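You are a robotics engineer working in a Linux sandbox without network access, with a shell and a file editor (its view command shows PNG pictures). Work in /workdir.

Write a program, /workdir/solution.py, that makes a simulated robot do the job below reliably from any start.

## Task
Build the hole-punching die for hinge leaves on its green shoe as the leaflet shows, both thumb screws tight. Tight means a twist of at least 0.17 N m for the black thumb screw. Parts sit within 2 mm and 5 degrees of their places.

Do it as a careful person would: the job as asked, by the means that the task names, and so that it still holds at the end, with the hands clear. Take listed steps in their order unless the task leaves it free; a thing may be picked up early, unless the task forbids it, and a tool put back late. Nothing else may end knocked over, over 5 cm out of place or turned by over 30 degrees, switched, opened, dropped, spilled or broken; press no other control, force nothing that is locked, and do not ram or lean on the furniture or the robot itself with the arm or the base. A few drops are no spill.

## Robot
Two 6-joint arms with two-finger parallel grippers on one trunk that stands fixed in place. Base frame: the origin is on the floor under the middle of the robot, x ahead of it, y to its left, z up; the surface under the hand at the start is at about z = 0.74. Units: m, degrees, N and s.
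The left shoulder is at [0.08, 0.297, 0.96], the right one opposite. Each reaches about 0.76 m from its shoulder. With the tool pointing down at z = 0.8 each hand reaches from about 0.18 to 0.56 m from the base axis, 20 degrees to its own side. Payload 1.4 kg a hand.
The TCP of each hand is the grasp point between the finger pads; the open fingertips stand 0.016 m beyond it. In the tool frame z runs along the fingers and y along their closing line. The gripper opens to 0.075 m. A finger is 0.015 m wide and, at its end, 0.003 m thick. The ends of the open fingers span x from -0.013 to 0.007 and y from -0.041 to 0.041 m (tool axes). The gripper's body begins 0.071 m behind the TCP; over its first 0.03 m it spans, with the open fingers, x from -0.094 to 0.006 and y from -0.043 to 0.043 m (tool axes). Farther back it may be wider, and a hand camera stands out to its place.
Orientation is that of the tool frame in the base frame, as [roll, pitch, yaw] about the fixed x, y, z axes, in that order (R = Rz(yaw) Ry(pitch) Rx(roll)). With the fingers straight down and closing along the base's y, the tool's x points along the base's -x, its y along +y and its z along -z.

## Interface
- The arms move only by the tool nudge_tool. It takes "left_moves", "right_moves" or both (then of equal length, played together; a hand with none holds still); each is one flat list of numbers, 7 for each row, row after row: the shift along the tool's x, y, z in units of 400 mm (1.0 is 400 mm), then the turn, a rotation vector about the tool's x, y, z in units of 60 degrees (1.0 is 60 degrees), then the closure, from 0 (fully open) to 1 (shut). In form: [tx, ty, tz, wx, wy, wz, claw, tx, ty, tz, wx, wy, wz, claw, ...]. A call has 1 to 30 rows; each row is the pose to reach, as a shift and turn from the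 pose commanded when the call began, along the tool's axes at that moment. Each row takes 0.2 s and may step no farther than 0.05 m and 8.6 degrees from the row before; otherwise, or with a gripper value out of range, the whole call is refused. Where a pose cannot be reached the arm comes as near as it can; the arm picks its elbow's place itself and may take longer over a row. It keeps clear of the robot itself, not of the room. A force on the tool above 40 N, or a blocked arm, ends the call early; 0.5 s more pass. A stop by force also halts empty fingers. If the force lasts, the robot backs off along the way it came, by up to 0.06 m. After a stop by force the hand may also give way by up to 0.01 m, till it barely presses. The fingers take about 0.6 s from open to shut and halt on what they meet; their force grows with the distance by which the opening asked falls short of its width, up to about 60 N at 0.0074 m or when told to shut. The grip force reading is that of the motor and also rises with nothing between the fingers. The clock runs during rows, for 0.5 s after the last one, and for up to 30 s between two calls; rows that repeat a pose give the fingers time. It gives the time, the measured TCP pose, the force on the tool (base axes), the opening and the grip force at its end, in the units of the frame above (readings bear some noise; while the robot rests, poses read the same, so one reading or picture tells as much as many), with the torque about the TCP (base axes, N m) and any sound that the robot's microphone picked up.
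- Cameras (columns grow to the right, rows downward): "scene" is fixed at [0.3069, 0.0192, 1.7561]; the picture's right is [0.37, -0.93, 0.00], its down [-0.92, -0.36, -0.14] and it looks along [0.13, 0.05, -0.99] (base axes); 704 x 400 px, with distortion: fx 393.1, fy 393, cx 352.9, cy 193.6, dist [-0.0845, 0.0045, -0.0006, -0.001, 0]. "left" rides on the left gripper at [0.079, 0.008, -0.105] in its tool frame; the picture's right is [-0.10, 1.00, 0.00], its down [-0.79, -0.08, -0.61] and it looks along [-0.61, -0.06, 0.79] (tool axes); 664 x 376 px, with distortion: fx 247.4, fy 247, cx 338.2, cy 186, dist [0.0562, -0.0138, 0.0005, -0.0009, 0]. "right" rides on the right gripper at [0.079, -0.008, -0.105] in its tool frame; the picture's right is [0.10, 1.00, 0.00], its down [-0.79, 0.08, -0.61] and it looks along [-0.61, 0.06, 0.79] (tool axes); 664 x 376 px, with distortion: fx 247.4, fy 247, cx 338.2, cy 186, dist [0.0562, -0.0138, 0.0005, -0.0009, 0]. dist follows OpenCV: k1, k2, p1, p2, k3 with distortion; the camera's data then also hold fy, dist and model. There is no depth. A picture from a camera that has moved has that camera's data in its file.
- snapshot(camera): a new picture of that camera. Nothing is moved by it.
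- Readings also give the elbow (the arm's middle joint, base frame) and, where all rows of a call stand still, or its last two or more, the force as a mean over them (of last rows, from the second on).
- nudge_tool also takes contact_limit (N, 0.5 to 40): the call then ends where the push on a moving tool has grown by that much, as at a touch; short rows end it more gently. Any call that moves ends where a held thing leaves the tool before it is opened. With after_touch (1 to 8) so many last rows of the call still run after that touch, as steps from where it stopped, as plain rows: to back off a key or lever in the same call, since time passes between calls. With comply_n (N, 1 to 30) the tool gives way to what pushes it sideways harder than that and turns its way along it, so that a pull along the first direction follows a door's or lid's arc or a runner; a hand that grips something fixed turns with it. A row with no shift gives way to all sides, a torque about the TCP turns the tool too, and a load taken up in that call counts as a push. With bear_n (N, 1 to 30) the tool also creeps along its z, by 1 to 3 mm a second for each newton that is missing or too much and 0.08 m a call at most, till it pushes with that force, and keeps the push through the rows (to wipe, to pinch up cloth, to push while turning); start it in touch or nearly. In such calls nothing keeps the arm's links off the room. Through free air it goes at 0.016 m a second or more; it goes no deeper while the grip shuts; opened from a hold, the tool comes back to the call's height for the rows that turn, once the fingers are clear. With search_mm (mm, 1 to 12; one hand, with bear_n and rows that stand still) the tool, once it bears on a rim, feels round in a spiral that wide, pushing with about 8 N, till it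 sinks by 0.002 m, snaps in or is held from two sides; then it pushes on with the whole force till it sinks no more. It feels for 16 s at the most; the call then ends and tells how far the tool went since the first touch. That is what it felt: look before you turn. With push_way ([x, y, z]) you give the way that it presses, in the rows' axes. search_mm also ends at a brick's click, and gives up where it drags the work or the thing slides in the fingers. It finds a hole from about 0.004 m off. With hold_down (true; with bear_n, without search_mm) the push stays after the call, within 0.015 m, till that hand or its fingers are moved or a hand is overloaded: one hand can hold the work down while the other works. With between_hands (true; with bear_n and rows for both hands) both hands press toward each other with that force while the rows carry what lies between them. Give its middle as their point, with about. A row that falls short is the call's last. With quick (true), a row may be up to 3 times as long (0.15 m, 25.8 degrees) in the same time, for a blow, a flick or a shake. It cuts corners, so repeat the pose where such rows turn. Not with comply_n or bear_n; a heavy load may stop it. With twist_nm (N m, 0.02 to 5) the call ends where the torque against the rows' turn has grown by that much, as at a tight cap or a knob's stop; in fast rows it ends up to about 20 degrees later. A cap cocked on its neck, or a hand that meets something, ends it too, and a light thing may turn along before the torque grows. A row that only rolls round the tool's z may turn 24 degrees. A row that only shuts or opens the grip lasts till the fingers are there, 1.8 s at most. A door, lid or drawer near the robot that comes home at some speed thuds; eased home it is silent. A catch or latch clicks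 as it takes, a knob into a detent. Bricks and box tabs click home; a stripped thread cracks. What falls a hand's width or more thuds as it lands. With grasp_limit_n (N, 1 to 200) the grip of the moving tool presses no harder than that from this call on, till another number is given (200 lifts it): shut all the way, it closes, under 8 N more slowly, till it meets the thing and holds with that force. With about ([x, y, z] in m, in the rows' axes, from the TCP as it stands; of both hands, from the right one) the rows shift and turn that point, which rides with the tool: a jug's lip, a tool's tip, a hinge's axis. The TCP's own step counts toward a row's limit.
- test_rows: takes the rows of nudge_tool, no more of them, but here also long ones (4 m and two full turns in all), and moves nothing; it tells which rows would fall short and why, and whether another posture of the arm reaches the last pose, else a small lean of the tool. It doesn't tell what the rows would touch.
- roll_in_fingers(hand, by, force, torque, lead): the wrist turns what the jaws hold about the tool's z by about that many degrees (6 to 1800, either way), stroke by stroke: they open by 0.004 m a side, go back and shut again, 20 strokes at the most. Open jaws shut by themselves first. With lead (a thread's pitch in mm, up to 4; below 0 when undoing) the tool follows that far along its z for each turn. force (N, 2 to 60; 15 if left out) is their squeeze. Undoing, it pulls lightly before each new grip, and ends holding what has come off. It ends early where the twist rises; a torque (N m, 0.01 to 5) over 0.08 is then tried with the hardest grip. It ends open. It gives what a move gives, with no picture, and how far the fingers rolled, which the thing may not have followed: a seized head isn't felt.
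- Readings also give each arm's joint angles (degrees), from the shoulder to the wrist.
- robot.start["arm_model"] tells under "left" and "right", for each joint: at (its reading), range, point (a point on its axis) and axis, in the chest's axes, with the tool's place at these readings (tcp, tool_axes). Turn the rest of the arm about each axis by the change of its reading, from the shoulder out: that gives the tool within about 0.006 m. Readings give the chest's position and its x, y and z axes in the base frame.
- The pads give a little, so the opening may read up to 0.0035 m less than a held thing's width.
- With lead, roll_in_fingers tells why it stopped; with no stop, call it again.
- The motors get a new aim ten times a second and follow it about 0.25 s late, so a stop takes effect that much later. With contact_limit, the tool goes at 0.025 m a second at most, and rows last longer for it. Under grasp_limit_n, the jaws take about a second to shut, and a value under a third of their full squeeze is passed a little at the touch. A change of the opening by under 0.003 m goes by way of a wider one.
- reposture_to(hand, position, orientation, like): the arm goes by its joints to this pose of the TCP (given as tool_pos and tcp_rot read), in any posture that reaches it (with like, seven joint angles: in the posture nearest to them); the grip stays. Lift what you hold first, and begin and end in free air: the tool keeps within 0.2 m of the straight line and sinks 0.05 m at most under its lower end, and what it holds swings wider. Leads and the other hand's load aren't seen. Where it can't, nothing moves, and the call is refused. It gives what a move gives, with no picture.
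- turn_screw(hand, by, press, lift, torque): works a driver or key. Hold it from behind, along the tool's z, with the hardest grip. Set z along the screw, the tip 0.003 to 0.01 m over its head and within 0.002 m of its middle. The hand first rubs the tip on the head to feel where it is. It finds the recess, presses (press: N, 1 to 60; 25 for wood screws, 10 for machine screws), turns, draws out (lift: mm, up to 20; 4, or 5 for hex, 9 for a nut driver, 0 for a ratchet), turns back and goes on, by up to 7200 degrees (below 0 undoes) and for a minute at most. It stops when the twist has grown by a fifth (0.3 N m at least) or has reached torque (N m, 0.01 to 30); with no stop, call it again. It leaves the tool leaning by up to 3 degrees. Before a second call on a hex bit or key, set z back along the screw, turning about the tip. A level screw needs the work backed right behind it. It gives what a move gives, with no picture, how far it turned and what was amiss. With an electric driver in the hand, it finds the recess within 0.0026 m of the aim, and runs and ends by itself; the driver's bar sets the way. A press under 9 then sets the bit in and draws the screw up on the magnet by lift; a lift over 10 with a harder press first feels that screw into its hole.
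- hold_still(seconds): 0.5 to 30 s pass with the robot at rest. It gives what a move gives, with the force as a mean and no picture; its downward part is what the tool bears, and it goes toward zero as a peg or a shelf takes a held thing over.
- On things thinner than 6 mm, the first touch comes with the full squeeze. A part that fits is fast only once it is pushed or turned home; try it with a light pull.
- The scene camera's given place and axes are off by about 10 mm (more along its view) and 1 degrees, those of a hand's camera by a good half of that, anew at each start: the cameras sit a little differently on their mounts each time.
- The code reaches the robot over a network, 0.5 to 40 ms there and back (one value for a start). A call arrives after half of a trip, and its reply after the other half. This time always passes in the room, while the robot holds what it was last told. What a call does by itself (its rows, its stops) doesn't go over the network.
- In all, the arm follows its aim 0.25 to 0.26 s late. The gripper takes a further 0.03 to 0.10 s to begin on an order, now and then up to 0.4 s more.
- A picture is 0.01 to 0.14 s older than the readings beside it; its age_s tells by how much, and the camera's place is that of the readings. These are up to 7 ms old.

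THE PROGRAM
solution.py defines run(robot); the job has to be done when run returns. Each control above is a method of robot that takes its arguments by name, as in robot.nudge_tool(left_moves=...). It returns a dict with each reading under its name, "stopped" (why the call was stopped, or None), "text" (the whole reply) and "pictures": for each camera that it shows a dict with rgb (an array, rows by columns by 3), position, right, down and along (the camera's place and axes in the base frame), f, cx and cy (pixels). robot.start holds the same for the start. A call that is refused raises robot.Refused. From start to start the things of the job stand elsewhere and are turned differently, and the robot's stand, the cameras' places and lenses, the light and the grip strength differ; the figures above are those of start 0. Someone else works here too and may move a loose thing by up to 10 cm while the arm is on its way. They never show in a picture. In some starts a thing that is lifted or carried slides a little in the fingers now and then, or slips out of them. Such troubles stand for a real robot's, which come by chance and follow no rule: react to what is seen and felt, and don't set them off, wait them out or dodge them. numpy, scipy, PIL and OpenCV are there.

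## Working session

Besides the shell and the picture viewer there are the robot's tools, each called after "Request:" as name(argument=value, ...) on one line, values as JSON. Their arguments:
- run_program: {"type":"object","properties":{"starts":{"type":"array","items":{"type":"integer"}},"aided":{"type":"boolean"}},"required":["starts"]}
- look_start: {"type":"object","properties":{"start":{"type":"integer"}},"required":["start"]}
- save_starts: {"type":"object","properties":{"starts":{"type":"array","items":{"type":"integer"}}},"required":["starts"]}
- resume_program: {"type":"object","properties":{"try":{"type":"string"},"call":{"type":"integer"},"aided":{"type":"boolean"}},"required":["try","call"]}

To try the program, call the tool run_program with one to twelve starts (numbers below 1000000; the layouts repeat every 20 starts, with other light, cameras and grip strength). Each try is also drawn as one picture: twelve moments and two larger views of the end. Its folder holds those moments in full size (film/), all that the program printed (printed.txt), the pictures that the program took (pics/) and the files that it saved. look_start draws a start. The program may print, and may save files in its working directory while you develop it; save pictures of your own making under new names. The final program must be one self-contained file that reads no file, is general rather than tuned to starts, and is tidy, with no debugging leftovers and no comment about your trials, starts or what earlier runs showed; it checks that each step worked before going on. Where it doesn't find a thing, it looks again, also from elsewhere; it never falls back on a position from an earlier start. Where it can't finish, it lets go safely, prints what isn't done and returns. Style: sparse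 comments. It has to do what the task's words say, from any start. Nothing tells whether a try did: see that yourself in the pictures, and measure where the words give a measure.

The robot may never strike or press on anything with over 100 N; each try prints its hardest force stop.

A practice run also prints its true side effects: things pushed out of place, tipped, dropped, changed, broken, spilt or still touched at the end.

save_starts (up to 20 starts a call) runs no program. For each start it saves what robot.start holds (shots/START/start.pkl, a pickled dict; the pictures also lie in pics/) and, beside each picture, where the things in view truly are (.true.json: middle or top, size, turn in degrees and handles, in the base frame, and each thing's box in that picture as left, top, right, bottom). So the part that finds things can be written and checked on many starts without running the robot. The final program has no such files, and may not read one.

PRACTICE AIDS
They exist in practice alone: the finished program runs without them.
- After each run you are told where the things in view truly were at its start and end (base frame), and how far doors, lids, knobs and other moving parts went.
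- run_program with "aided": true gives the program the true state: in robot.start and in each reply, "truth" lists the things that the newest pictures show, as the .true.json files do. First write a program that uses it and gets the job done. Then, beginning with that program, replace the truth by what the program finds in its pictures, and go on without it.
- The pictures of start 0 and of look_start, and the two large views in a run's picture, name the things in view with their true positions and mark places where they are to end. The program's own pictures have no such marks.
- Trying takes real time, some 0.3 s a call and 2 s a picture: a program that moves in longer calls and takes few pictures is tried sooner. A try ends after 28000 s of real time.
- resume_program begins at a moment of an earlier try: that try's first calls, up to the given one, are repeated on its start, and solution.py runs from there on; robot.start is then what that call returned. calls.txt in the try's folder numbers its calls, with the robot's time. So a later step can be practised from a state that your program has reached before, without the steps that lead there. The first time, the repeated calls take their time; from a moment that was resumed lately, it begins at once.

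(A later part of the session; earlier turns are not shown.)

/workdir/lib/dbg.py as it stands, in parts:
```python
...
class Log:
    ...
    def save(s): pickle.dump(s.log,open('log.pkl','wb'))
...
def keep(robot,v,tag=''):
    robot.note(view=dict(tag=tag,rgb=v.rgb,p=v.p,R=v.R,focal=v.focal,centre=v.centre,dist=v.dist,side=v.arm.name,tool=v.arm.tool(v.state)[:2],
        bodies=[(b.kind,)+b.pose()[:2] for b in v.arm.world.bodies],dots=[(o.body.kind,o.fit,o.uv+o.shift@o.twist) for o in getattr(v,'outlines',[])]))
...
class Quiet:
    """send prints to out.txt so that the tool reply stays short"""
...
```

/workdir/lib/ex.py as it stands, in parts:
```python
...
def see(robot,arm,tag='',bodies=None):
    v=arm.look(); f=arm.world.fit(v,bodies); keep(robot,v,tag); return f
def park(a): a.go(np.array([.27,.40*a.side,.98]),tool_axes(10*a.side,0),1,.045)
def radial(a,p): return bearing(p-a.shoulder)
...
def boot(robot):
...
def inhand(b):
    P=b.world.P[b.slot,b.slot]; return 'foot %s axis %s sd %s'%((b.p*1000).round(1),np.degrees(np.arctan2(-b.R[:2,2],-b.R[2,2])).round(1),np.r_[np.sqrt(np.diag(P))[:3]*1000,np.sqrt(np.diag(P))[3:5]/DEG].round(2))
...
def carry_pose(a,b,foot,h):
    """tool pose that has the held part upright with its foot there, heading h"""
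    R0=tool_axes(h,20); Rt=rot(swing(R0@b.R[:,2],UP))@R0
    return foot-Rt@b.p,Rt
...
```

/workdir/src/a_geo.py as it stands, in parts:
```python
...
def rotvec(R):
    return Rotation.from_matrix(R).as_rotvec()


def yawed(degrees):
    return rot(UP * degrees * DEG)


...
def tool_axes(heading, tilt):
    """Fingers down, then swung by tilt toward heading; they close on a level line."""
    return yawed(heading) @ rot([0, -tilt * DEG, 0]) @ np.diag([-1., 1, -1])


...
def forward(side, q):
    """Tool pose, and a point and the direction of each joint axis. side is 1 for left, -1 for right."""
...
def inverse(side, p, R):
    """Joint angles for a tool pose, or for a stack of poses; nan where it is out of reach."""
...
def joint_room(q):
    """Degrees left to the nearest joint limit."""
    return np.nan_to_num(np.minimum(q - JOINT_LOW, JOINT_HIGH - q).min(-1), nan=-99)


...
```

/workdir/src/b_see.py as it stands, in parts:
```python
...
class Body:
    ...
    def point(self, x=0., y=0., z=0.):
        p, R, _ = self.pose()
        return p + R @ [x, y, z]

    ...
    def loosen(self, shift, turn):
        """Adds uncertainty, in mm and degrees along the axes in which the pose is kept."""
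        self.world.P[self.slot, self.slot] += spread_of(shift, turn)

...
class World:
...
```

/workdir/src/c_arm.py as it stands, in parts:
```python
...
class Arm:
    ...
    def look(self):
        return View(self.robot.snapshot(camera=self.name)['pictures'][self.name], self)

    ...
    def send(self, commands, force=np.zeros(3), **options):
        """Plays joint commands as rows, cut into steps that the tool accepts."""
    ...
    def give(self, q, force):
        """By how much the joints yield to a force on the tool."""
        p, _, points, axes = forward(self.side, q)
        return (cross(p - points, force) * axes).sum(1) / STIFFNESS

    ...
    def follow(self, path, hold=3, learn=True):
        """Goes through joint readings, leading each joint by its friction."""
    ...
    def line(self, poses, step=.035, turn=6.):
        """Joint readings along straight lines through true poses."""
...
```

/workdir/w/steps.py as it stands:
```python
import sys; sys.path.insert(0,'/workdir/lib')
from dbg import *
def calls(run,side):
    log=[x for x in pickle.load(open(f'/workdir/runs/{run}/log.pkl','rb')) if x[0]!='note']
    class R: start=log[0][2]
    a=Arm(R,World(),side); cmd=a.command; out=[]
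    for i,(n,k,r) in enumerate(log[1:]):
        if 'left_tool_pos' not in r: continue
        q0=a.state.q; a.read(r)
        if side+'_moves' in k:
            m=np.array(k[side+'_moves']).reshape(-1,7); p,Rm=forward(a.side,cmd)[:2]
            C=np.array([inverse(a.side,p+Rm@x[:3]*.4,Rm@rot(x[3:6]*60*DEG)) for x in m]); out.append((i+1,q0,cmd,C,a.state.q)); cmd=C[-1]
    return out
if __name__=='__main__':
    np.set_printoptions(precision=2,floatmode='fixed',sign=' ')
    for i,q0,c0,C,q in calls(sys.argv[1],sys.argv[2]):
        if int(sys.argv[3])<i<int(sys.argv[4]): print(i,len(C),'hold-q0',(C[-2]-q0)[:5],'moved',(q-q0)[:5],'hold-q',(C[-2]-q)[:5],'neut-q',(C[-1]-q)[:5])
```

```bash
cd /workdir; python3 - <<'E'
import sys; sys.path.insert(0,'lib'); sys.path.insert(0,'w')
from steps import *
np.set_printoptions(precision=2,floatmode='fixed',sign=' ')
C=calls('013_start0','left'); q0=np.array([27.74,50.72,57.54,56.07,90.00,-0.31]); p0=forward(1,q0)[0]; Rr=yawed(-28)
for i,qa,c0,Cm,q in C:
    if 38<=i<=56 or 93<=i<=130 and len(Cm)>4: print(i,len(Cm),'c',(Cm[-1]-q0)[1:4],'q',(q-q0)[1:4],(forward(1,q)[0]-p0)@Rr*1000)
E
```

```text
38 1 c [ 2.18 -0.00 -0.00] q [ 0.93  0.55 -0.24] [ -3.20  -3.73 -10.26]
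39 3 c [ 0.00 -1.50 -0.00] q [ 0.85 -0.15 -0.18] [ 0.00 -3.37 -6.31]
40 2 c [ 0.00 -0.14 -0.00] q [ 0.87 -0.17 -0.20] [ 0.12 -2.61 -6.39]
41 1 c [ 0.00  0.12 -0.00] q [ 0.86 -0.07 -0.20] [-0.30 -2.51 -6.80]
42 1 c [ 0.00  0.22 -0.00] q [ 0.88 -0.13 -0.16] [-0.24 -2.49 -6.70]
43 1 c [ 0.00  0.32 -0.00] q [ 0.85  0.04 -0.16] [-0.99 -2.63 -7.24]
44 1 c [ 0.00  0.42 -0.00] q [ 0.88  0.27 -0.16] [-2.12 -2.59 -8.60]
45 1 c [ 0.00  0.52 -0.00] q [ 0.86  0.55 -0.17] [-3.36 -2.60 -9.72]
46 1 c [ 0.00  0.62 -0.00] q [ 0.86  0.94 -0.18] [ -5.14  -2.52 -11.52]
47 1 c [ 0.00  0.72 -0.00] q [ 0.86  1.03 -0.19] [ -5.52  -2.40 -11.91]
48 1 c [ 0.00  0.82 -0.00] q [ 0.86  1.03 -0.18] [ -5.59  -2.57 -11.93]
49 1 c [ 0.00  0.92 -0.00] q [ 0.83  1.07 -0.18] [ -5.69  -2.37 -11.87]
50 1 c [ 0.00  1.02 -0.00] q [ 0.85  1.04 -0.17] [ -5.66  -2.37 -11.93]
51 1 c [ 0.00  1.12 -0.00] q [ 0.83  1.07 -0.18] [ -5.69  -2.37 -11.87]
52 1 c [ 0.00  1.22 -0.00] q [ 0.83  1.07 -0.18] [ -5.69  -2.37 -11.87]
53 1 c [ 0.00  1.32 -0.00] q [ 0.80  1.60 -0.14] [ -8.33  -2.35 -14.10]
54 1 c [ 0.00  1.42 -0.00] q [ 0.80  1.68 -0.17] [ -8.57  -2.35 -14.38]
55 1 c [ 0.00  1.52 -0.00] q [ 0.79  1.67 -0.17] [ -8.50  -2.29 -14.29]
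56 1 c [ 0.00  1.62 -0.00] q [ 0.79  1.67 -0.17] [ -8.53  -2.21 -14.29]
95 7 c [ 0.00 -0.00 -0.00] q [ 0.36  0.55 -0.37] [-1.63  0.10 -5.52]
97 7 c [ 0.00 -0.00 -0.00] q [-0.12  0.41 -0.12] [-1.18  0.07 -0.91]
99 7 c [ 0.00 -0.00 -0.00] q [ 0.11  0.16 -0.10] [-0.50  0.07 -1.66]
101 7 c [ 0.00 -0.00 -0.00] q [ 0.37  0.10  0.27] [-2.20  0.07 -3.61]
103 7 c [ 0.00 -0.00 -0.00] q [-0.12  0.65 -0.28] [-1.61  0.45 -2.00]
105 7 c [ 0.00 -0.00 -0.00] q [-0.10  0.66 -0.36] [-1.36  0.36 -2.20]
107 11 c [ 0.00 -0.00 -0.00] q [ 0.27  0.18  0.05] [-1.48 -0.07 -3.11]
109 11 c [ 0.00 -0.00 -0.00] q [-0.24  0.55 -0.27] [-0.99  0.75 -0.52]
111 11 c [ 0.00 -0.00 -0.00] q [-0.34  0.97 -0.55] [-1.59  0.31 -1.62]
113 11 c [ 0.00 -0.00 -0.00] q [ 0.08  0.19 -0.03] [-0.91 -0.10 -1.61]
115 11 c [ 0.00 -0.00 -0.00] q [ 0.22 -0.22  0.32] [-0.68  0.25 -0.86]
117 11 c [ 0.00 -0.00 -0.00] q [ 0.08  0.85 -0.38] [-2.46  0.13 -4.60]
119 10 c [ 1.60  0.90 -0.80] q [ 0.49 -0.05  0.22] [-1.52  0.07 -3.90]
120 5 c [-0.29 -2.93  3.17] q [-0.41 -2.44  3.02] [-1.25  0.42 13.91]
121 10 c [ 1.60  0.90 -0.80] q [ 0.04  0.39 -0.12] [-1.37 -0.12 -2.14]
122 5 c [-0.29 -2.93  3.17] q [-0.12 -2.65  3.12] [-1.17  0.26 12.50]
123 10 c [ 1.60  0.90 -0.80] q [ 0.05  0.88 -0.54] [-1.88  0.32 -4.43]
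124 5 c [-0.29 -2.93  3.17] q [-0.23 -2.46  2.62] [  0.29   0.24  12.68]
125 10 c [ 1.60  0.90 -0.80] q [ 0.07  0.32 -0.09] [-1.21  0.04 -2.11]
126 5 c [-0.29 -2.93  3.17] q [-0.05 -2.97  3.11] [  0.15   0.35  13.39]
127 10 c [ 1.60  0.90 -0.80] q [ 0.39  0.05  0.11] [-1.36  0.16 -3.49]
128 5 c [-0.29 -2.93  3.17] q [-0.20 -2.53  2.72] [  0.12   0.02  12.72]
129 10 c [ 1.60  0.90 -0.80] q [-0.01  0.68 -0.34] [-1.70  0.53 -3.01]
130 15 c [-0.03  0.16  0.02] q [ 0.65  0.53 -0.10] [-3.17 -0.07 -7.91]
```

```bash
cd /workdir
cat > solution.py <<'E'
import sys; sys.path.insert(0,'/workdir/lib')
from ex import *
def run(robot):
    robot=Log(robot)
    with Quiet():
        try: main(robot)
        except Exception: traceback.print_exc(file=sys.stdout)
    robot.save()
def main(robot):
    np.set_printoptions(precision=1,floatmode='fixed',sign=' ')
    w=boot(robot); L,R=w.arms; shoe=w.bodies[0]; b=L.held; hole=shoe.point(0,.046,0); h=radial(L,hole)
    band=np.array([.42,1.45,.7,.8,.6,.6]); bias=np.array([0,-.1,-.45,0,0,0]); L.band=band.copy(); L.bias=bias.copy()
    err=lambda:(b.point()-hole)*1000
    rng=np.random.default_rng(1); corr=np.zeros(3)
    def press(F,way=np.array([0,1,0,0,0,0]),wig=0):
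        q=L.state.q; c=q+L.bias-L.give(q,F*UP)+way*band
        rows=[L.command+(c-L.command)*k/3 for k in (1,2,3)]
        if wig: rows+=[c+wig*np.array([0,0,0,np.cos(a),np.sin(a),0]) for a in np.arange(12)*np.pi/3]
        L.send(rows+[c]*2,force=F*UP)
    for k in range(22):
        aim=hole+np.r_[rng.uniform(-1,1,2),0]*MM
        L.follow(L.line([carry_pose(L,b,hole+UP*.010,h)],.005),1,False)
        L.follow(L.line([carry_pose(L,b,aim-corr+UP*.001,h)],.003),2,False); e0=err(); corr+=.5*(b.point()-aim-UP*.001)
        press(1.5); e1=err(); b.loosen(.15,.4); see(robot,L,'touch'); see(robot,R,'touch'); e2=err()
        press(8); e3=err(); s=''
        if e3[2]>-2.5: press(8,wig=2.); s='wig %s'%err()
        if err()[2]>-2.5: press(8,wig=6.); s+=' wig2 %s'%err()
        print(k,'hover',e0,'touch',e1,'seen',e2,'push',e3,s,'F',L.felt,inhand(b)[:42])
        b.loosen(.2,.6)
        if err()[2]<-2.5: see(robot,L,'in'); print('     in',err()); L.follow(L.line([carry_pose(L,b,hole+UP*.004,h)],.004),2,False)
E
```

```text
(no output)
```

Request:
resume_program(try="010_start0", call=37)

```text
start 0: the program ran to its end; ended at 256 s after 178 calls; force stops 0; side effects: die dowel is still touched; picture: runs/014_start0/film.png
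truly, at the start (base frame, m): guide pillar middle [0.535, 0.38, 0.794], turned -90.0 degrees; dowel middle [0.535, 0.27, 0.766], turned -90.0 degrees; red die spring middle [0.327, 0.079, 0.763], turned 47.0 degrees; guide pillar middle [0.535, 0.32, 0.794], turned -90.0 degrees; dowel middle [0.535, 0.225, 0.766], turned -90.0 degrees; red die spring middle [0.594, 0.181, 0.763], turned 21.0 degrees; black die plate middle [0.416, -0.271, 0.763], turned -92.0 degrees; gold die bush middle [0.325, 0.253, 0.749], turned 68.0 degrees; hole punch middle [0.37, 0.261, 0.76], turned 102.0 degrees; gold die bush middle [0.606, 0.023, 0.749], turned 16.0 degrees; hole punch middle [0.449, 0.025, 0.76], turned -137.0 degrees; gold die bush middle [0.666, 0.104, 0.749], turned -34.0 degrees; hole punch middle [0.375, 0.056, 0.76], turned 165.0 degrees; silver punch plate middle [0.485, -0.247, 0.763], turned -86.0 degrees; blue top plate middle [0.57, -0.114, 0.754], turned -99.0 degrees; black thumb screw middle [0.338, 0.311, 0.759], turned 18.0 degrees
truly, at the end (base frame, m): guide pillar middle [0.535, 0.38, 0.794], turned -90.0 degrees; dowel middle [0.535, 0.27, 0.766], turned -90.0 degrees; red die spring middle [0.327, 0.079, 0.763], turned 47.0 degrees; guide pillar middle [0.535, 0.32, 0.794], turned -90.0 degrees; dowel middle [0.506, 0.07, 0.784], turned -117.0 degrees; red die spring middle [0.594, 0.181, 0.763], turned 21.0 degrees; black die plate middle [0.416, -0.271, 0.763], turned -92.0 degrees; gold die bush middle [0.325, 0.253, 0.749], turned 68.0 degrees; hole punch middle [0.37, 0.261, 0.76], turned 102.0 degrees; gold die bush middle [0.606, 0.023, 0.749], turned 16.0 degrees; hole punch middle [0.449, 0.025, 0.76], turned -137.0 degrees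; gold die bush middle [0.666, 0.104, 0.749], turned -34.0 degrees; hole punch middle [0.375, 0.056, 0.76], turned 165.0 degrees; silver punch plate middle [0.485, -0.247, 0.763], turned -86.0 degrees; blue top plate middle [0.57, -0.114, 0.754], turned -99.0 degrees; black thumb screw middle [0.338, 0.311, 0.759], turned 18.0 degrees
```

```bash
cd /workdir; cat $(ls -d runs/014*)/out.txt | cut -c1-420
```

```text
resume diff [-0.1 -0.2  0.4 -0.1 -0.1  0.2]
resume diff [ 0.0  0.1  0.0 -0.1  0.0  0.0]
0 hover [ 2.4 -2.2  4.9] touch [ 1.5 -1.7  1.9] seen [ 3.0 -1.0  2.1] push [ 2.0 -0.6 -2.7]  F [-4.1  2.1  7.0] foot [ 7.5 -0.0 37.7] axis [15.2 -0.1] sd 
     in [ 1.3  0.8 -1.9]
1 hover [-1.8  0.7 -2.1] touch [-2.2  0.9 -3.6] seen [-2.3  1.3 -3.2] push [ -2.0   0.9 -17.3]  F [ 1.3 -0.9  2.4] foot [ 7.4 -0.1 37.7] axis [15.3 -0.1] sd 
     in [ -2.2   1.1 -18.6]
2 hover [ 2.3 -1.1  4.3] touch [ 0.7 -0.3  0.4] seen [ 0.6  0.3  0.6] push [-0.7  1.0 -2.3] wig [-0.8  1.0 -2.5] F [ 0.3 -0.4 10.6] foot [ 7.7 -0.0 37.8] axis [ 15.8   0.0] s
     in [-0.4  0.9 -2.0]
3 hover [ 2.0 -0.7  2.5] touch [ 0.3  0.1 -2.0] seen [ 0.5  0.2 -2.2] push [ 0.6  0.1 -2.4] wig [ 0.3  0.2 -2.5] F [-2.3  2.4  9.2] foot [ 7.3 -0.1 38.1] axis [16.0 -0.3] sd 
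     in [ 0.5  0.2 -2.3]
4 hover [-0.5  1.0 -2.3] touch [-0.8  0.9 -3.0] seen [-0.4  1.3 -3.3] push [ -1.5   0.5 -18.5]  F [ 0.1 -0.2  3.2] foot [ 7.1 -0.1 38.4] axis [16.1 -0.4] sd 
     in [ -1.6   0.7 -19.2]
5 hover [-0.1  0.4 -0.8] touch [-1.7  1.0 -3.4] seen [-0.9  1.4 -3.3] push [ -1.2   0.7 -19.1]  F [-0.7  0.4  3.3] foot [ 6.9 -0.1 38.7] axis [16.3 -0.2] sd 
     in [ -1.3   0.7 -19.5]
6 hover [-1.0  0.2  0.8] touch [-1.3  0.3 -0.6] seen [-1.1  0.6 -0.3] push [ -0.9   0.4 -17.0]  F [ 1.3 -0.7  2.1] foot [ 6.7 -0.1 38.8] axis [16.1 -0.5] sd 
     in [ -1.0   0.5 -17.5]
7 hover [-0.8  0.6 -0.4] touch [-1.9  1.2 -3.6] seen [-1.6  1.3 -3.3] push [ -0.6   0.3 -18.6]  F [ 0.7 -0.4  1.8] foot [ 6.6 -0.1 39.0] axis [15.9 -0.2] sd 
     in [ -0.8   0.5 -19.1]
8 hover [-1.1  0.6  0.9] touch [-2.2  0.7 -1.4] seen [-1.6  0.9 -1.0] push [-2.3  1.1 -3.6]  F [-3.4  1.7  8.3] foot [ 6.1 -0.2 38.9] axis [15.2 -0.4] sd 
     in [-2.0  1.1 -2.9]
9 hover [ 0.4 -0.7  1.6] touch [-1.3  0.1 -3.0] seen [-1.4  0.6 -3.1] push [ -0.9   0.2 -18.9]  F [ 0.9 -0.1  3.1] foot [ 6.2 -0.1 38.8] axis [15.0 -0.5] sd 
     in [ -0.9   0.4 -19.5]
10 hover [ 0.1 -0.4  1.2] touch [-0.2 -0.2 -1.0] seen [-0.6  0.3 -0.8] push [ -1.5   0.7 -16.8]  F [ 0.6 -0.6  1.9] foot [ 6.4 -0.2 38.8] axis [15.2 -0.4] sd 
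     in [ -1.2   0.6 -17.1]
11 hover [-0.2  0.9 -0.7] touch [-1.3  1.4 -3.8] seen [-1.4  1.1 -3.4] push [ -1.1   0.4 -18.6]  F [ 1.2 -1.3  2.1] foot [ 6.4 -0.1 38.8] axis [15.1 -0.4] sd 
     in [ -1.1   0.5 -19.0]
12 hover [-0.7  0.6  0.5] touch [-1.3  1.0 -1.7] seen [-1.1  0.7 -1.1] push [ -0.7   0.2 -18.2]  F [ 1.2 -0.5  2.0] foot [ 6.0 -0.2 38.5] axis [14.2 -0.5] sd 
     in [ -0.8   0.3 -18.6]
13 hover [ 0.5  0.1  0.1] touch [-0.6  0.7 -3.2] seen [-0.2  1.3 -2.5] push [ -0.8   0.4 -18.6]  F [ 1.6 -0.7  2.5] foot [ 6.0 -0.2 38.5] axis [14.1 -0.6] sd 
     in [ -1.0   0.4 -19.1]
14 hover [-1.2  1.1  0.7] touch [-2.5  1.4 -1.8] seen [-2.1  2.0 -1.6] push [-2.4  2.2 -2.6]  F [-3.4  2.0  8.2] foot [ 6.1 -0.1 38.5] axis [14.0 -0.5] sd 
     in [-2.3  2.2 -2.3]
15 hover [ 1.2 -1.1  3.6] touch [ 0.4 -0.8  2.3] seen [ 0.2 -0.7  2.4] push [ -1.2   0.0 -15.9]  F [ 0.6 -0.1  2.1] foot [ 6.1 -0.2 38.5] axis [13.8 -0.5] sd 
     in [ -1.1   0.4 -16.5]
16 hover [ 2.8 -1.2  5.8] touch [ 1.0 -0.3  0.8] seen [ 1.0 -0.5  1.1] push [ -0.8   0.5 -17.8]  F [ 0.2 -0.3  2.0] foot [ 6.2 -0.2 38.6] axis [14.2 -0.6] sd 
     in [ -1.1   0.5 -18.3]
17 hover [-1.0  0.3 -1.2] touch [-1.6  0.6 -2.8] seen [-1.5  0.9 -2.4] push [ -1.3   0.4 -18.8]  F [ 0.7 -0.5  2.1] foot [ 6.3 -0.1 38.5] axis [14.1 -0.3] sd 
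     in [ -1.2   0.5 -19.1]
18 hover [-1.7  0.7 -0.8] touch [-2.3  1.1 -2.7] seen [-2.2  1.0 -2.4] push [-2.0  0.8 -3.1]  F [-3.6  2.2  8.1] foot [ 6.2 -0.2 38.6] axis [14.4 -0.4] sd 
     in [-2.0  0.8 -2.7]
19 hover [ 1.0 -0.8  2.4] touch [ 0.4 -0.3  0.2] seen [ 0.2  0.2 -0.4] push [ -1.3   0.3 -16.6]  F [ 0.1 -0.3  2.1] foot [ 6.6 -0.2 38.9] axis [15.5 -0.6] sd 
     in [ -1.4   0.5 -17.0]
20 hover [ 0.2  0.1  0.5] touch [-1.5  1.1 -3.8] seen [-1.3  1.1 -3.5] push [ -0.8   0.4 -19.6]  F [-0.1 -0.1  3.8] foot [ 6.6 -0.2 38.9] axis [15.4 -0.3] sd 
     in [ -0.9   0.5 -19.7]
21 hover [-0.4  0.1 -0.6] touch [-1.4  0.6 -4.1] seen [-1.4  0.9 -3.9] push [ -1.0   0.7 -19.2]  F [ 1.4 -0.5  1.8] foot [ 6.6 -0.1 38.9] axis [15.4 -0.3] sd 
     in [ -1.1   0.6 -19.5]
```

View /workdir/runs/014_start0/film.png

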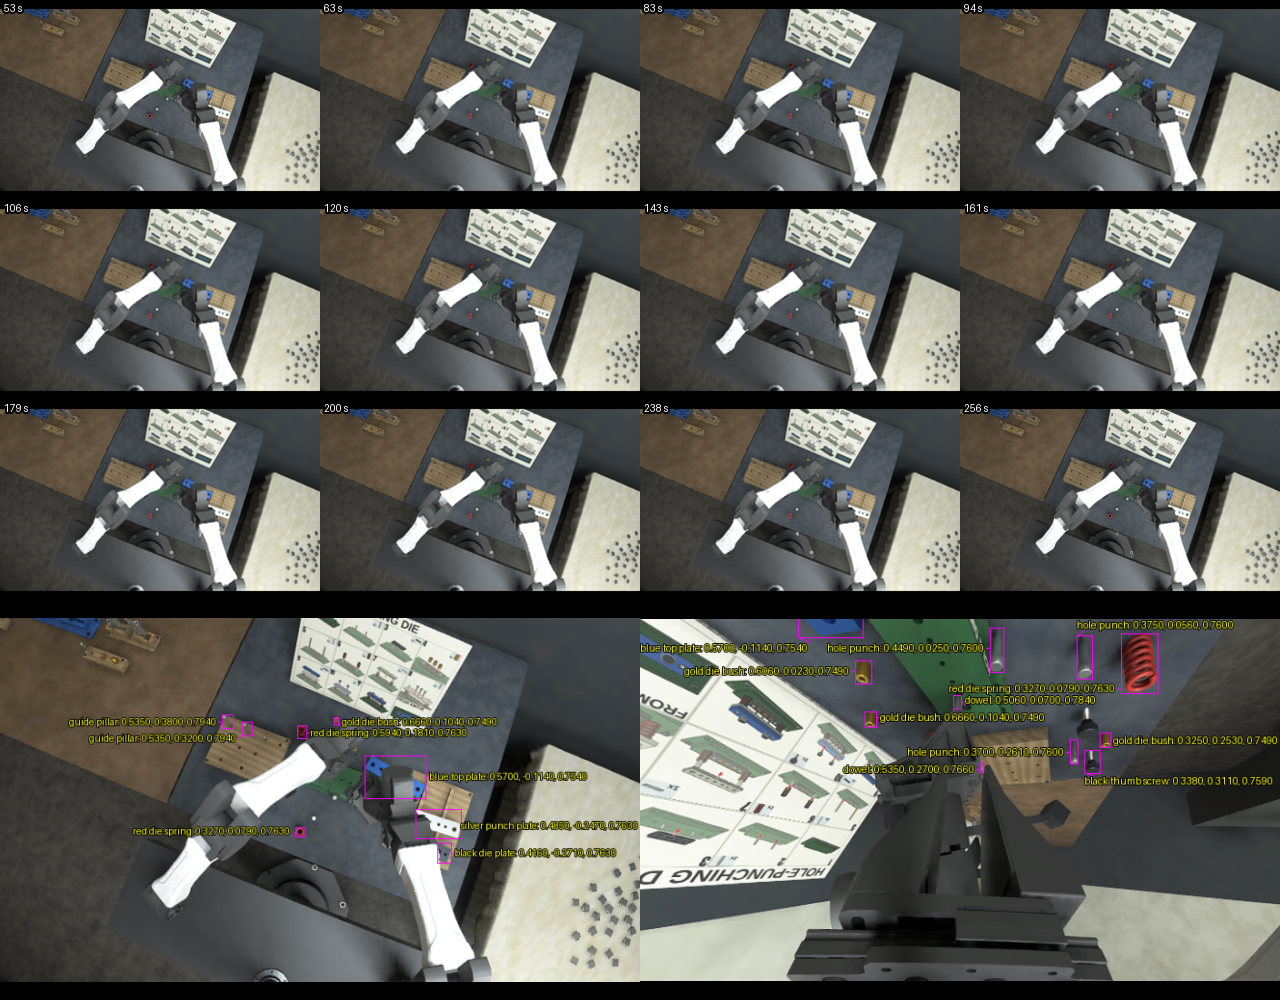

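```bash
cd /workdir
cat > solution.py <<'E'
import sys; sys.path.insert(0,'/workdir/lib')
from ex import *
def run(robot):
    robot=Log(robot)
    with Quiet():
        try: main(robot)
        except Exception: traceback.print_exc(file=sys.stdout)
    robot.save()
def test(robot,a,poses):
    p0,R0=forward(a.side,a.command)[:2]; m=[]
    for p,R in poses: m+=[*(R0.T@(p-p0)/.4),*(rotvec(R0.T@R)/DEG/60),0]
    return robot.test_rows(**{a.name+'_moves':[float(x) for x in m]})
def main(robot):
    w=World(); L,R=Arm(robot,w,'left'),Arm(robot,w,'right'); park(R); park(L)
    L.go(np.array([.36,.15,.9]),tool_axes(0,0))
    first=True
    for h,t in ((0,0),(-45,0),(-90,0),(-60,20),(45,0),(0,-20),(0,25)):
        for y in (0,.12,.3,.42):
            Rt=tool_axes(h,t); t0=time.time()
            if joint_room(inverse(1,np.array([.25,y,.76]),Rt))<0: continue
            xs=[.34,.3,.27,.25,.23,.21,.19,.17]
            r=test(robot,L,[(np.array([.38,y,.86]),Rt)]+[(np.array([x,y,.76]),Rt) for x in xs])
            if first: print(r,time.time()-t0); first=False
            print(h,t,y,r['text'][:330].replace('\n',' | '))
    for p,h,t in (((.36,.05,.80),-100,20),((.30,.2,.86),-110,10),((.33,.3,.80),-115,45)):
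        L.go(np.array(p)+UP*.05,tool_axes(h,t)); v=L.look(); keep(robot,v,'shelf')
E
```

```text
(no output)
```

Request:
run_program(starts=[5], aided=true)

```text
start 5: the program ran to its end; ended at 17 s after 36 calls; force stops 0; side effects: none; picture: runs/015_start5/film.png
truly, at the start (base frame, m): guide pillar middle [0.435, 0.28, 0.794], turned -90.0 degrees; dowel middle [0.435, 0.17, 0.766], turned -90.0 degrees; red die spring middle [0.499, 0.148, 0.763], turned 155.0 degrees; guide pillar middle [0.435, 0.22, 0.794], turned -90.0 degrees; dowel middle [0.435, 0.125, 0.766], turned -90.0 degrees; red die spring middle [0.209, 0.048, 0.763], turned 14.0 degrees; black die plate middle [0.354, -0.352, 0.763], turned -81.0 degrees; gold die bush middle [0.241, -0.124, 0.749], turned 70.0 degrees; hole punch middle [0.496, 0.208, 0.76], turned 21.0 degrees; gold die bush middle [0.244, -0.034, 0.749], turned -177.0 degrees; hole punch middle [0.297, 0.157, 0.76], turned 59.0 degrees; gold die bush middle [0.453, 0.093, 0.749], turned -48.0 degrees; hole punch middle [0.21, 0.105, 0.76], turned 62.0 degrees; silver punch plate middle [0.448, -0.337, 0.763], turned -87.0 degrees; blue top plate middle [0.292, -0.156, 0.747], turned -81.0 degrees; black thumb screw middle [0.624, 0.248, 0.759], turned 84.0 degrees
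truly, at the end (base frame, m): guide pillar middle [0.435, 0.28, 0.794], turned -90.0 degrees; dowel middle [0.435, 0.17, 0.766], turned -90.0 degrees; red die spring middle [0.499, 0.148, 0.763], turned 155.0 degrees; guide pillar middle [0.435, 0.22, 0.794], turned -90.0 degrees; dowel middle [0.435, 0.125, 0.766], turned -90.0 degrees; red die spring middle [0.209, 0.048, 0.763], turned 14.0 degrees; black die plate middle [0.354, -0.352, 0.763], turned -81.0 degrees; gold die bush middle [0.241, -0.124, 0.749], turned 70.0 degrees; hole punch middle [0.496, 0.208, 0.76], turned 21.0 degrees; gold die bush middle [0.244, -0.034, 0.749], turned -177.0 degrees; hole punch middle [0.297, 0.157, 0.76], turned 59.0 degrees; gold die bush middle [0.453, 0.093, 0.749], turned -48.0 degrees; hole punch middle [0.21, 0.105, 0.76], turned 62.0 degrees; silver punch plate middle [0.448, -0.337, 0.763], turned -87.0 degrees; blue top plate middle [0.292, -0.156, 0.747], turned -81.0 degrees; black thumb screw middle [0.624, 0.248, 0.759], turned 84.0 degrees
```

```bash
cd /workdir; cat $(ls -d runs/015*)/out.txt | cut -c1-700
```

```text
{'stopped': None, 'text': 'every row is in reach', 'every row is in reach': '', 'truth': [{'name': 'guide pillar', 'centre': [0.435, 0.28, 0.794], 'size': [0.012, 0.012, 0.092], 'yaw': -90.0, 'tilt': 0, 'foot_top_z': [0.748, 0.84]}, {'name': 'dowel', 'centre': [0.435, 0.17, 0.766], 'size': [0.008, 0.008, 0.036], 'yaw': -90.0, 'tilt': 0, 'foot_top_z': [0.748, 0.784]}, {'name': 'red die spring', 'centre': [0.499, 0.148, 0.763], 'size': [0.023, 0.023, 0.046], 'yaw': 155.0, 'tilt': 0, 'foot_top_z': [0.74, 0.786]}, {'name': 'guide pillar', 'centre': [0.435, 0.22, 0.794], 'size': [0.012, 0.012, 0.092], 'yaw': -90.0, 'tilt': 0, 'foot_top_z': [0.748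, 0.84]}, {'name': 'dowel', 'centre': [0.435, 0.125
0 0 0 every row is in reach
0 0 0.12 every row is in reach
0 0 0.3 left hand would fall short: row 8, 9 (row 8: the arm would meet the robot's body; short by 0.016 m and 0.0 degrees; no clear posture reaches the last pose from here; it does with the tool turned by [0.0, 15.0, 0.0] degrees about the base axes)
0 0 0.42 every row is in reach
-45 0 0 left hand would fall short: row 7, 8, 9 (row 7: the arm would meet the robot's body; short by 0.004 m and 0.0 degrees; no clear posture reaches the last pose from here)
-45 0 0.12 left hand would fall short: row 7, 8, 9 (row 7: the arm would meet the robot's body; short by 0.004 m and 0.0 degrees; no clear posture reaches the last pose from here)
-45 0 0.3 left hand would fall short: row 7, 8, 9 (row 7: the arm would meet the robot's body; short by 0.004 m and 0.0 degrees; no clear posture reaches the last pose from here)
-45 0 0.42 left hand would fall short: row 7, 8, 9 (row 7: the arm would meet the robot's body; short by 0.004 m and 0.0 degrees; no clear posture reaches the last pose from here)
-90 0 0 left hand would fall short: row 7, 8, 9 (row 7: the arm would meet the robot's body; short by 0.018 m and 0.0 degrees; no clear posture reaches the last pose from here)
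-90 0 0.12 left hand would fall short: row 7, 8, 9 (row 7: the arm would meet the robot's body; short by 0.018 m and 0.0 degrees; no clear posture reaches the last pose from here)
-90 0 0.3 left hand would fall short: row 7, 8, 9 (row 7: the arm would meet the robot's body; short by 0.018 m and 0.0 degrees; no clear posture reaches the last pose from here)
-90 0 0.42 left hand would fall short: row 7, 8, 9 (row 7: the arm would meet the robot's body; short by 0.018 m and 0.0 degrees; no clear posture reaches the last pose from here)
-60 20 0 left hand would fall short: row 6, 7, 8, 9 (row 6: the arm would meet the robot's body; short by 0.004 m and 0.0 degrees; no clear posture reaches the last pose from here)
-60 20 0.12 left hand would fall short: row 6, 7, 8, 9 (row 6: the arm would meet the robot's body; short by 0.004 m and 0.0 degrees; no clear posture reaches the last pose from here)
-60 20 0.3 left hand would fall short: row 6, 7, 8, 9 (row 6: the arm would meet the robot's body; short by 0.004 m and 0.0 degrees; no clear posture reaches the last pose from here)
-60 20 0.42 left hand would fall short: row 7, 8, 9 (row 7: the arm would meet the robot's body; short by 0.022 m and 0.0 degrees; no clear posture reaches the last pose from here)
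45 0 0 left hand would fall short: row 8, 9 (row 8: the arm would meet the robot's body; short by 0.022 m and 0.0 degrees; no clear posture reaches the last pose from here)
45 0 0.12 left hand would fall short: row 8, 9 (row 8: the arm would meet the robot's body; short by 0.022 m and 0.0 degrees; no clear posture reaches the last pose from here)
45 0 0.3 left hand would fall short: row 8, 9 (row 8: the arm would meet the robot's body; short by 0.022 m and 0.0 degrees; no clear posture reaches the last pose from here)
45 0 0.42 left hand would fall short: row 9 (row 9: the arm would meet the robot's body; short by 0.016 m and 0.0 degrees; no clear posture reaches the last pose from here; it does with the tool turned by [-15.0, 0.0, 0.0] degrees about the base axes)
0 -20 0 left hand would fall short: row 1, 2 (row 1: joint 4 at its end (1 is at the shoulder); short by 0.033 m and 5.0 degrees; another posture of the arm reaches the last pose)
0 -20 0.12 every row is in reach
0 -20 0.3 every row is in reach
0 -20 0.42 every row is in reach
0 25 0 left hand would fall short: row 3, 4, 5, 6, 7, 8, 9 (row 3: the arm would meet the robot's body; short by 0.009 m and 0.0 degrees; no clear posture reaches the last pose from here; it does with the tool turned by [0.0, 30.0, 0.0] degrees about the base axes)
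0 25 0.12 left hand would fall short: row 3, 4, 5, 6, 7, 8, 9 (row 3: the arm would meet the robot's body; short by 0.009 m and 0.0 degrees; no clear posture reaches the last pose from here; it does with the tool turned by [0.0, 30.0, 0.0] degrees about the base axes)
0 25 0.3 left hand would fall short: row 3, 4, 5, 6, 7, 8, 9 (row 3: the arm would meet the robot's body; short by 0.009 m and 0.0 degrees; no clear posture reaches the last pose from here)
0 25 0.42 left hand would fall short: row 3, 4, 5, 6, 7, 8, 9 (row 3: the arm would meet the robot's body; short by 0.01 m and 0.0 degrees; no clear posture reaches the last pose from here; it does with the tool turned by [0.0, 30.0, 0.0] degrees about the base axes)
Traceback (most recent call last):
  File "solution.py", line 6, in run
    try: main(robot)
         ~~~~^^^^^^^
  File "solution.py", line 26, in main
    L.go(np.array(p)+UP*.05,tool_axes(h,t)); v=L.look(); keep(robot,v,'shelf')
    ~~~~^^^^^^^^^^^^^^^^^^^^^^^^^^^^^^^^^^^
  File "/workdir/src/c_arm.py", line 224, in go
    return self.follow(self.line([(p, R)], step), hold)
           ~~~~~~~~~~~^^^^^^^^^^^^^^^^^^^^^^^^^^^^^^^^^
  File "/workdir/src/c_arm.py", line 203, in follow
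    reply = self.send(commands + commands[-1:] * hold + [self.rest(goal)])
  File "/workdir/src/c_arm.py", line 183, in send
    raise Trouble(reply['stopped'] or 'a row fell short: ' + reply['text'])
main.Trouble: a row fell short: t: 17.1
left_tool_pos: [0.317, 0.2614, 0.876]
left_tcp_rot: [-179.8, 30.7, 67.8]
left_wrist_force: [-2.6, -0.2, -1.0]
left_torque: [0.06, -0.02, 0.0]
left_grip_width: 0.075
left_grasp_force: 0.0
left_joint angles: [-1.0, 9.6, 0.0, 119.2, 64.5, 62.1, -116.6]
left_elbow: [0.1201, 0.2996, 1.2215]
left hand out of reach, approached as far as the arm can: row 4 (row 4: joint 6 at its end (1 is at the shoulder); short by 0.008 m and 2.0 degrees)
right_tool_pos: [0.2717, -0.401, 0.9792]
right_tcp_rot: [-179.9, 0.3, 169.5]
right_wrist_force: [-0.3, -0.3, -1.5]
right_torque: [0.0, 0.04, -0.03]
right_grip_width: 0.0747
right_grasp_force: 0.0
right_joint angles: [-23.2, 0.8, 0.0, 103.9, 74.9, 90.0, -12.7]
right_elbow: [0.0815, -0.3099, 1.2247]
left joints allow a turn about the tool's z of: [0.0, -250.0]
chest position: [0.0, -0.0002, 0.9601]
chest axes: [[1.0, 0.0, 0.0], [0.0, 1.0, 0.0], [0.0, 0.0, 1.0]]
```

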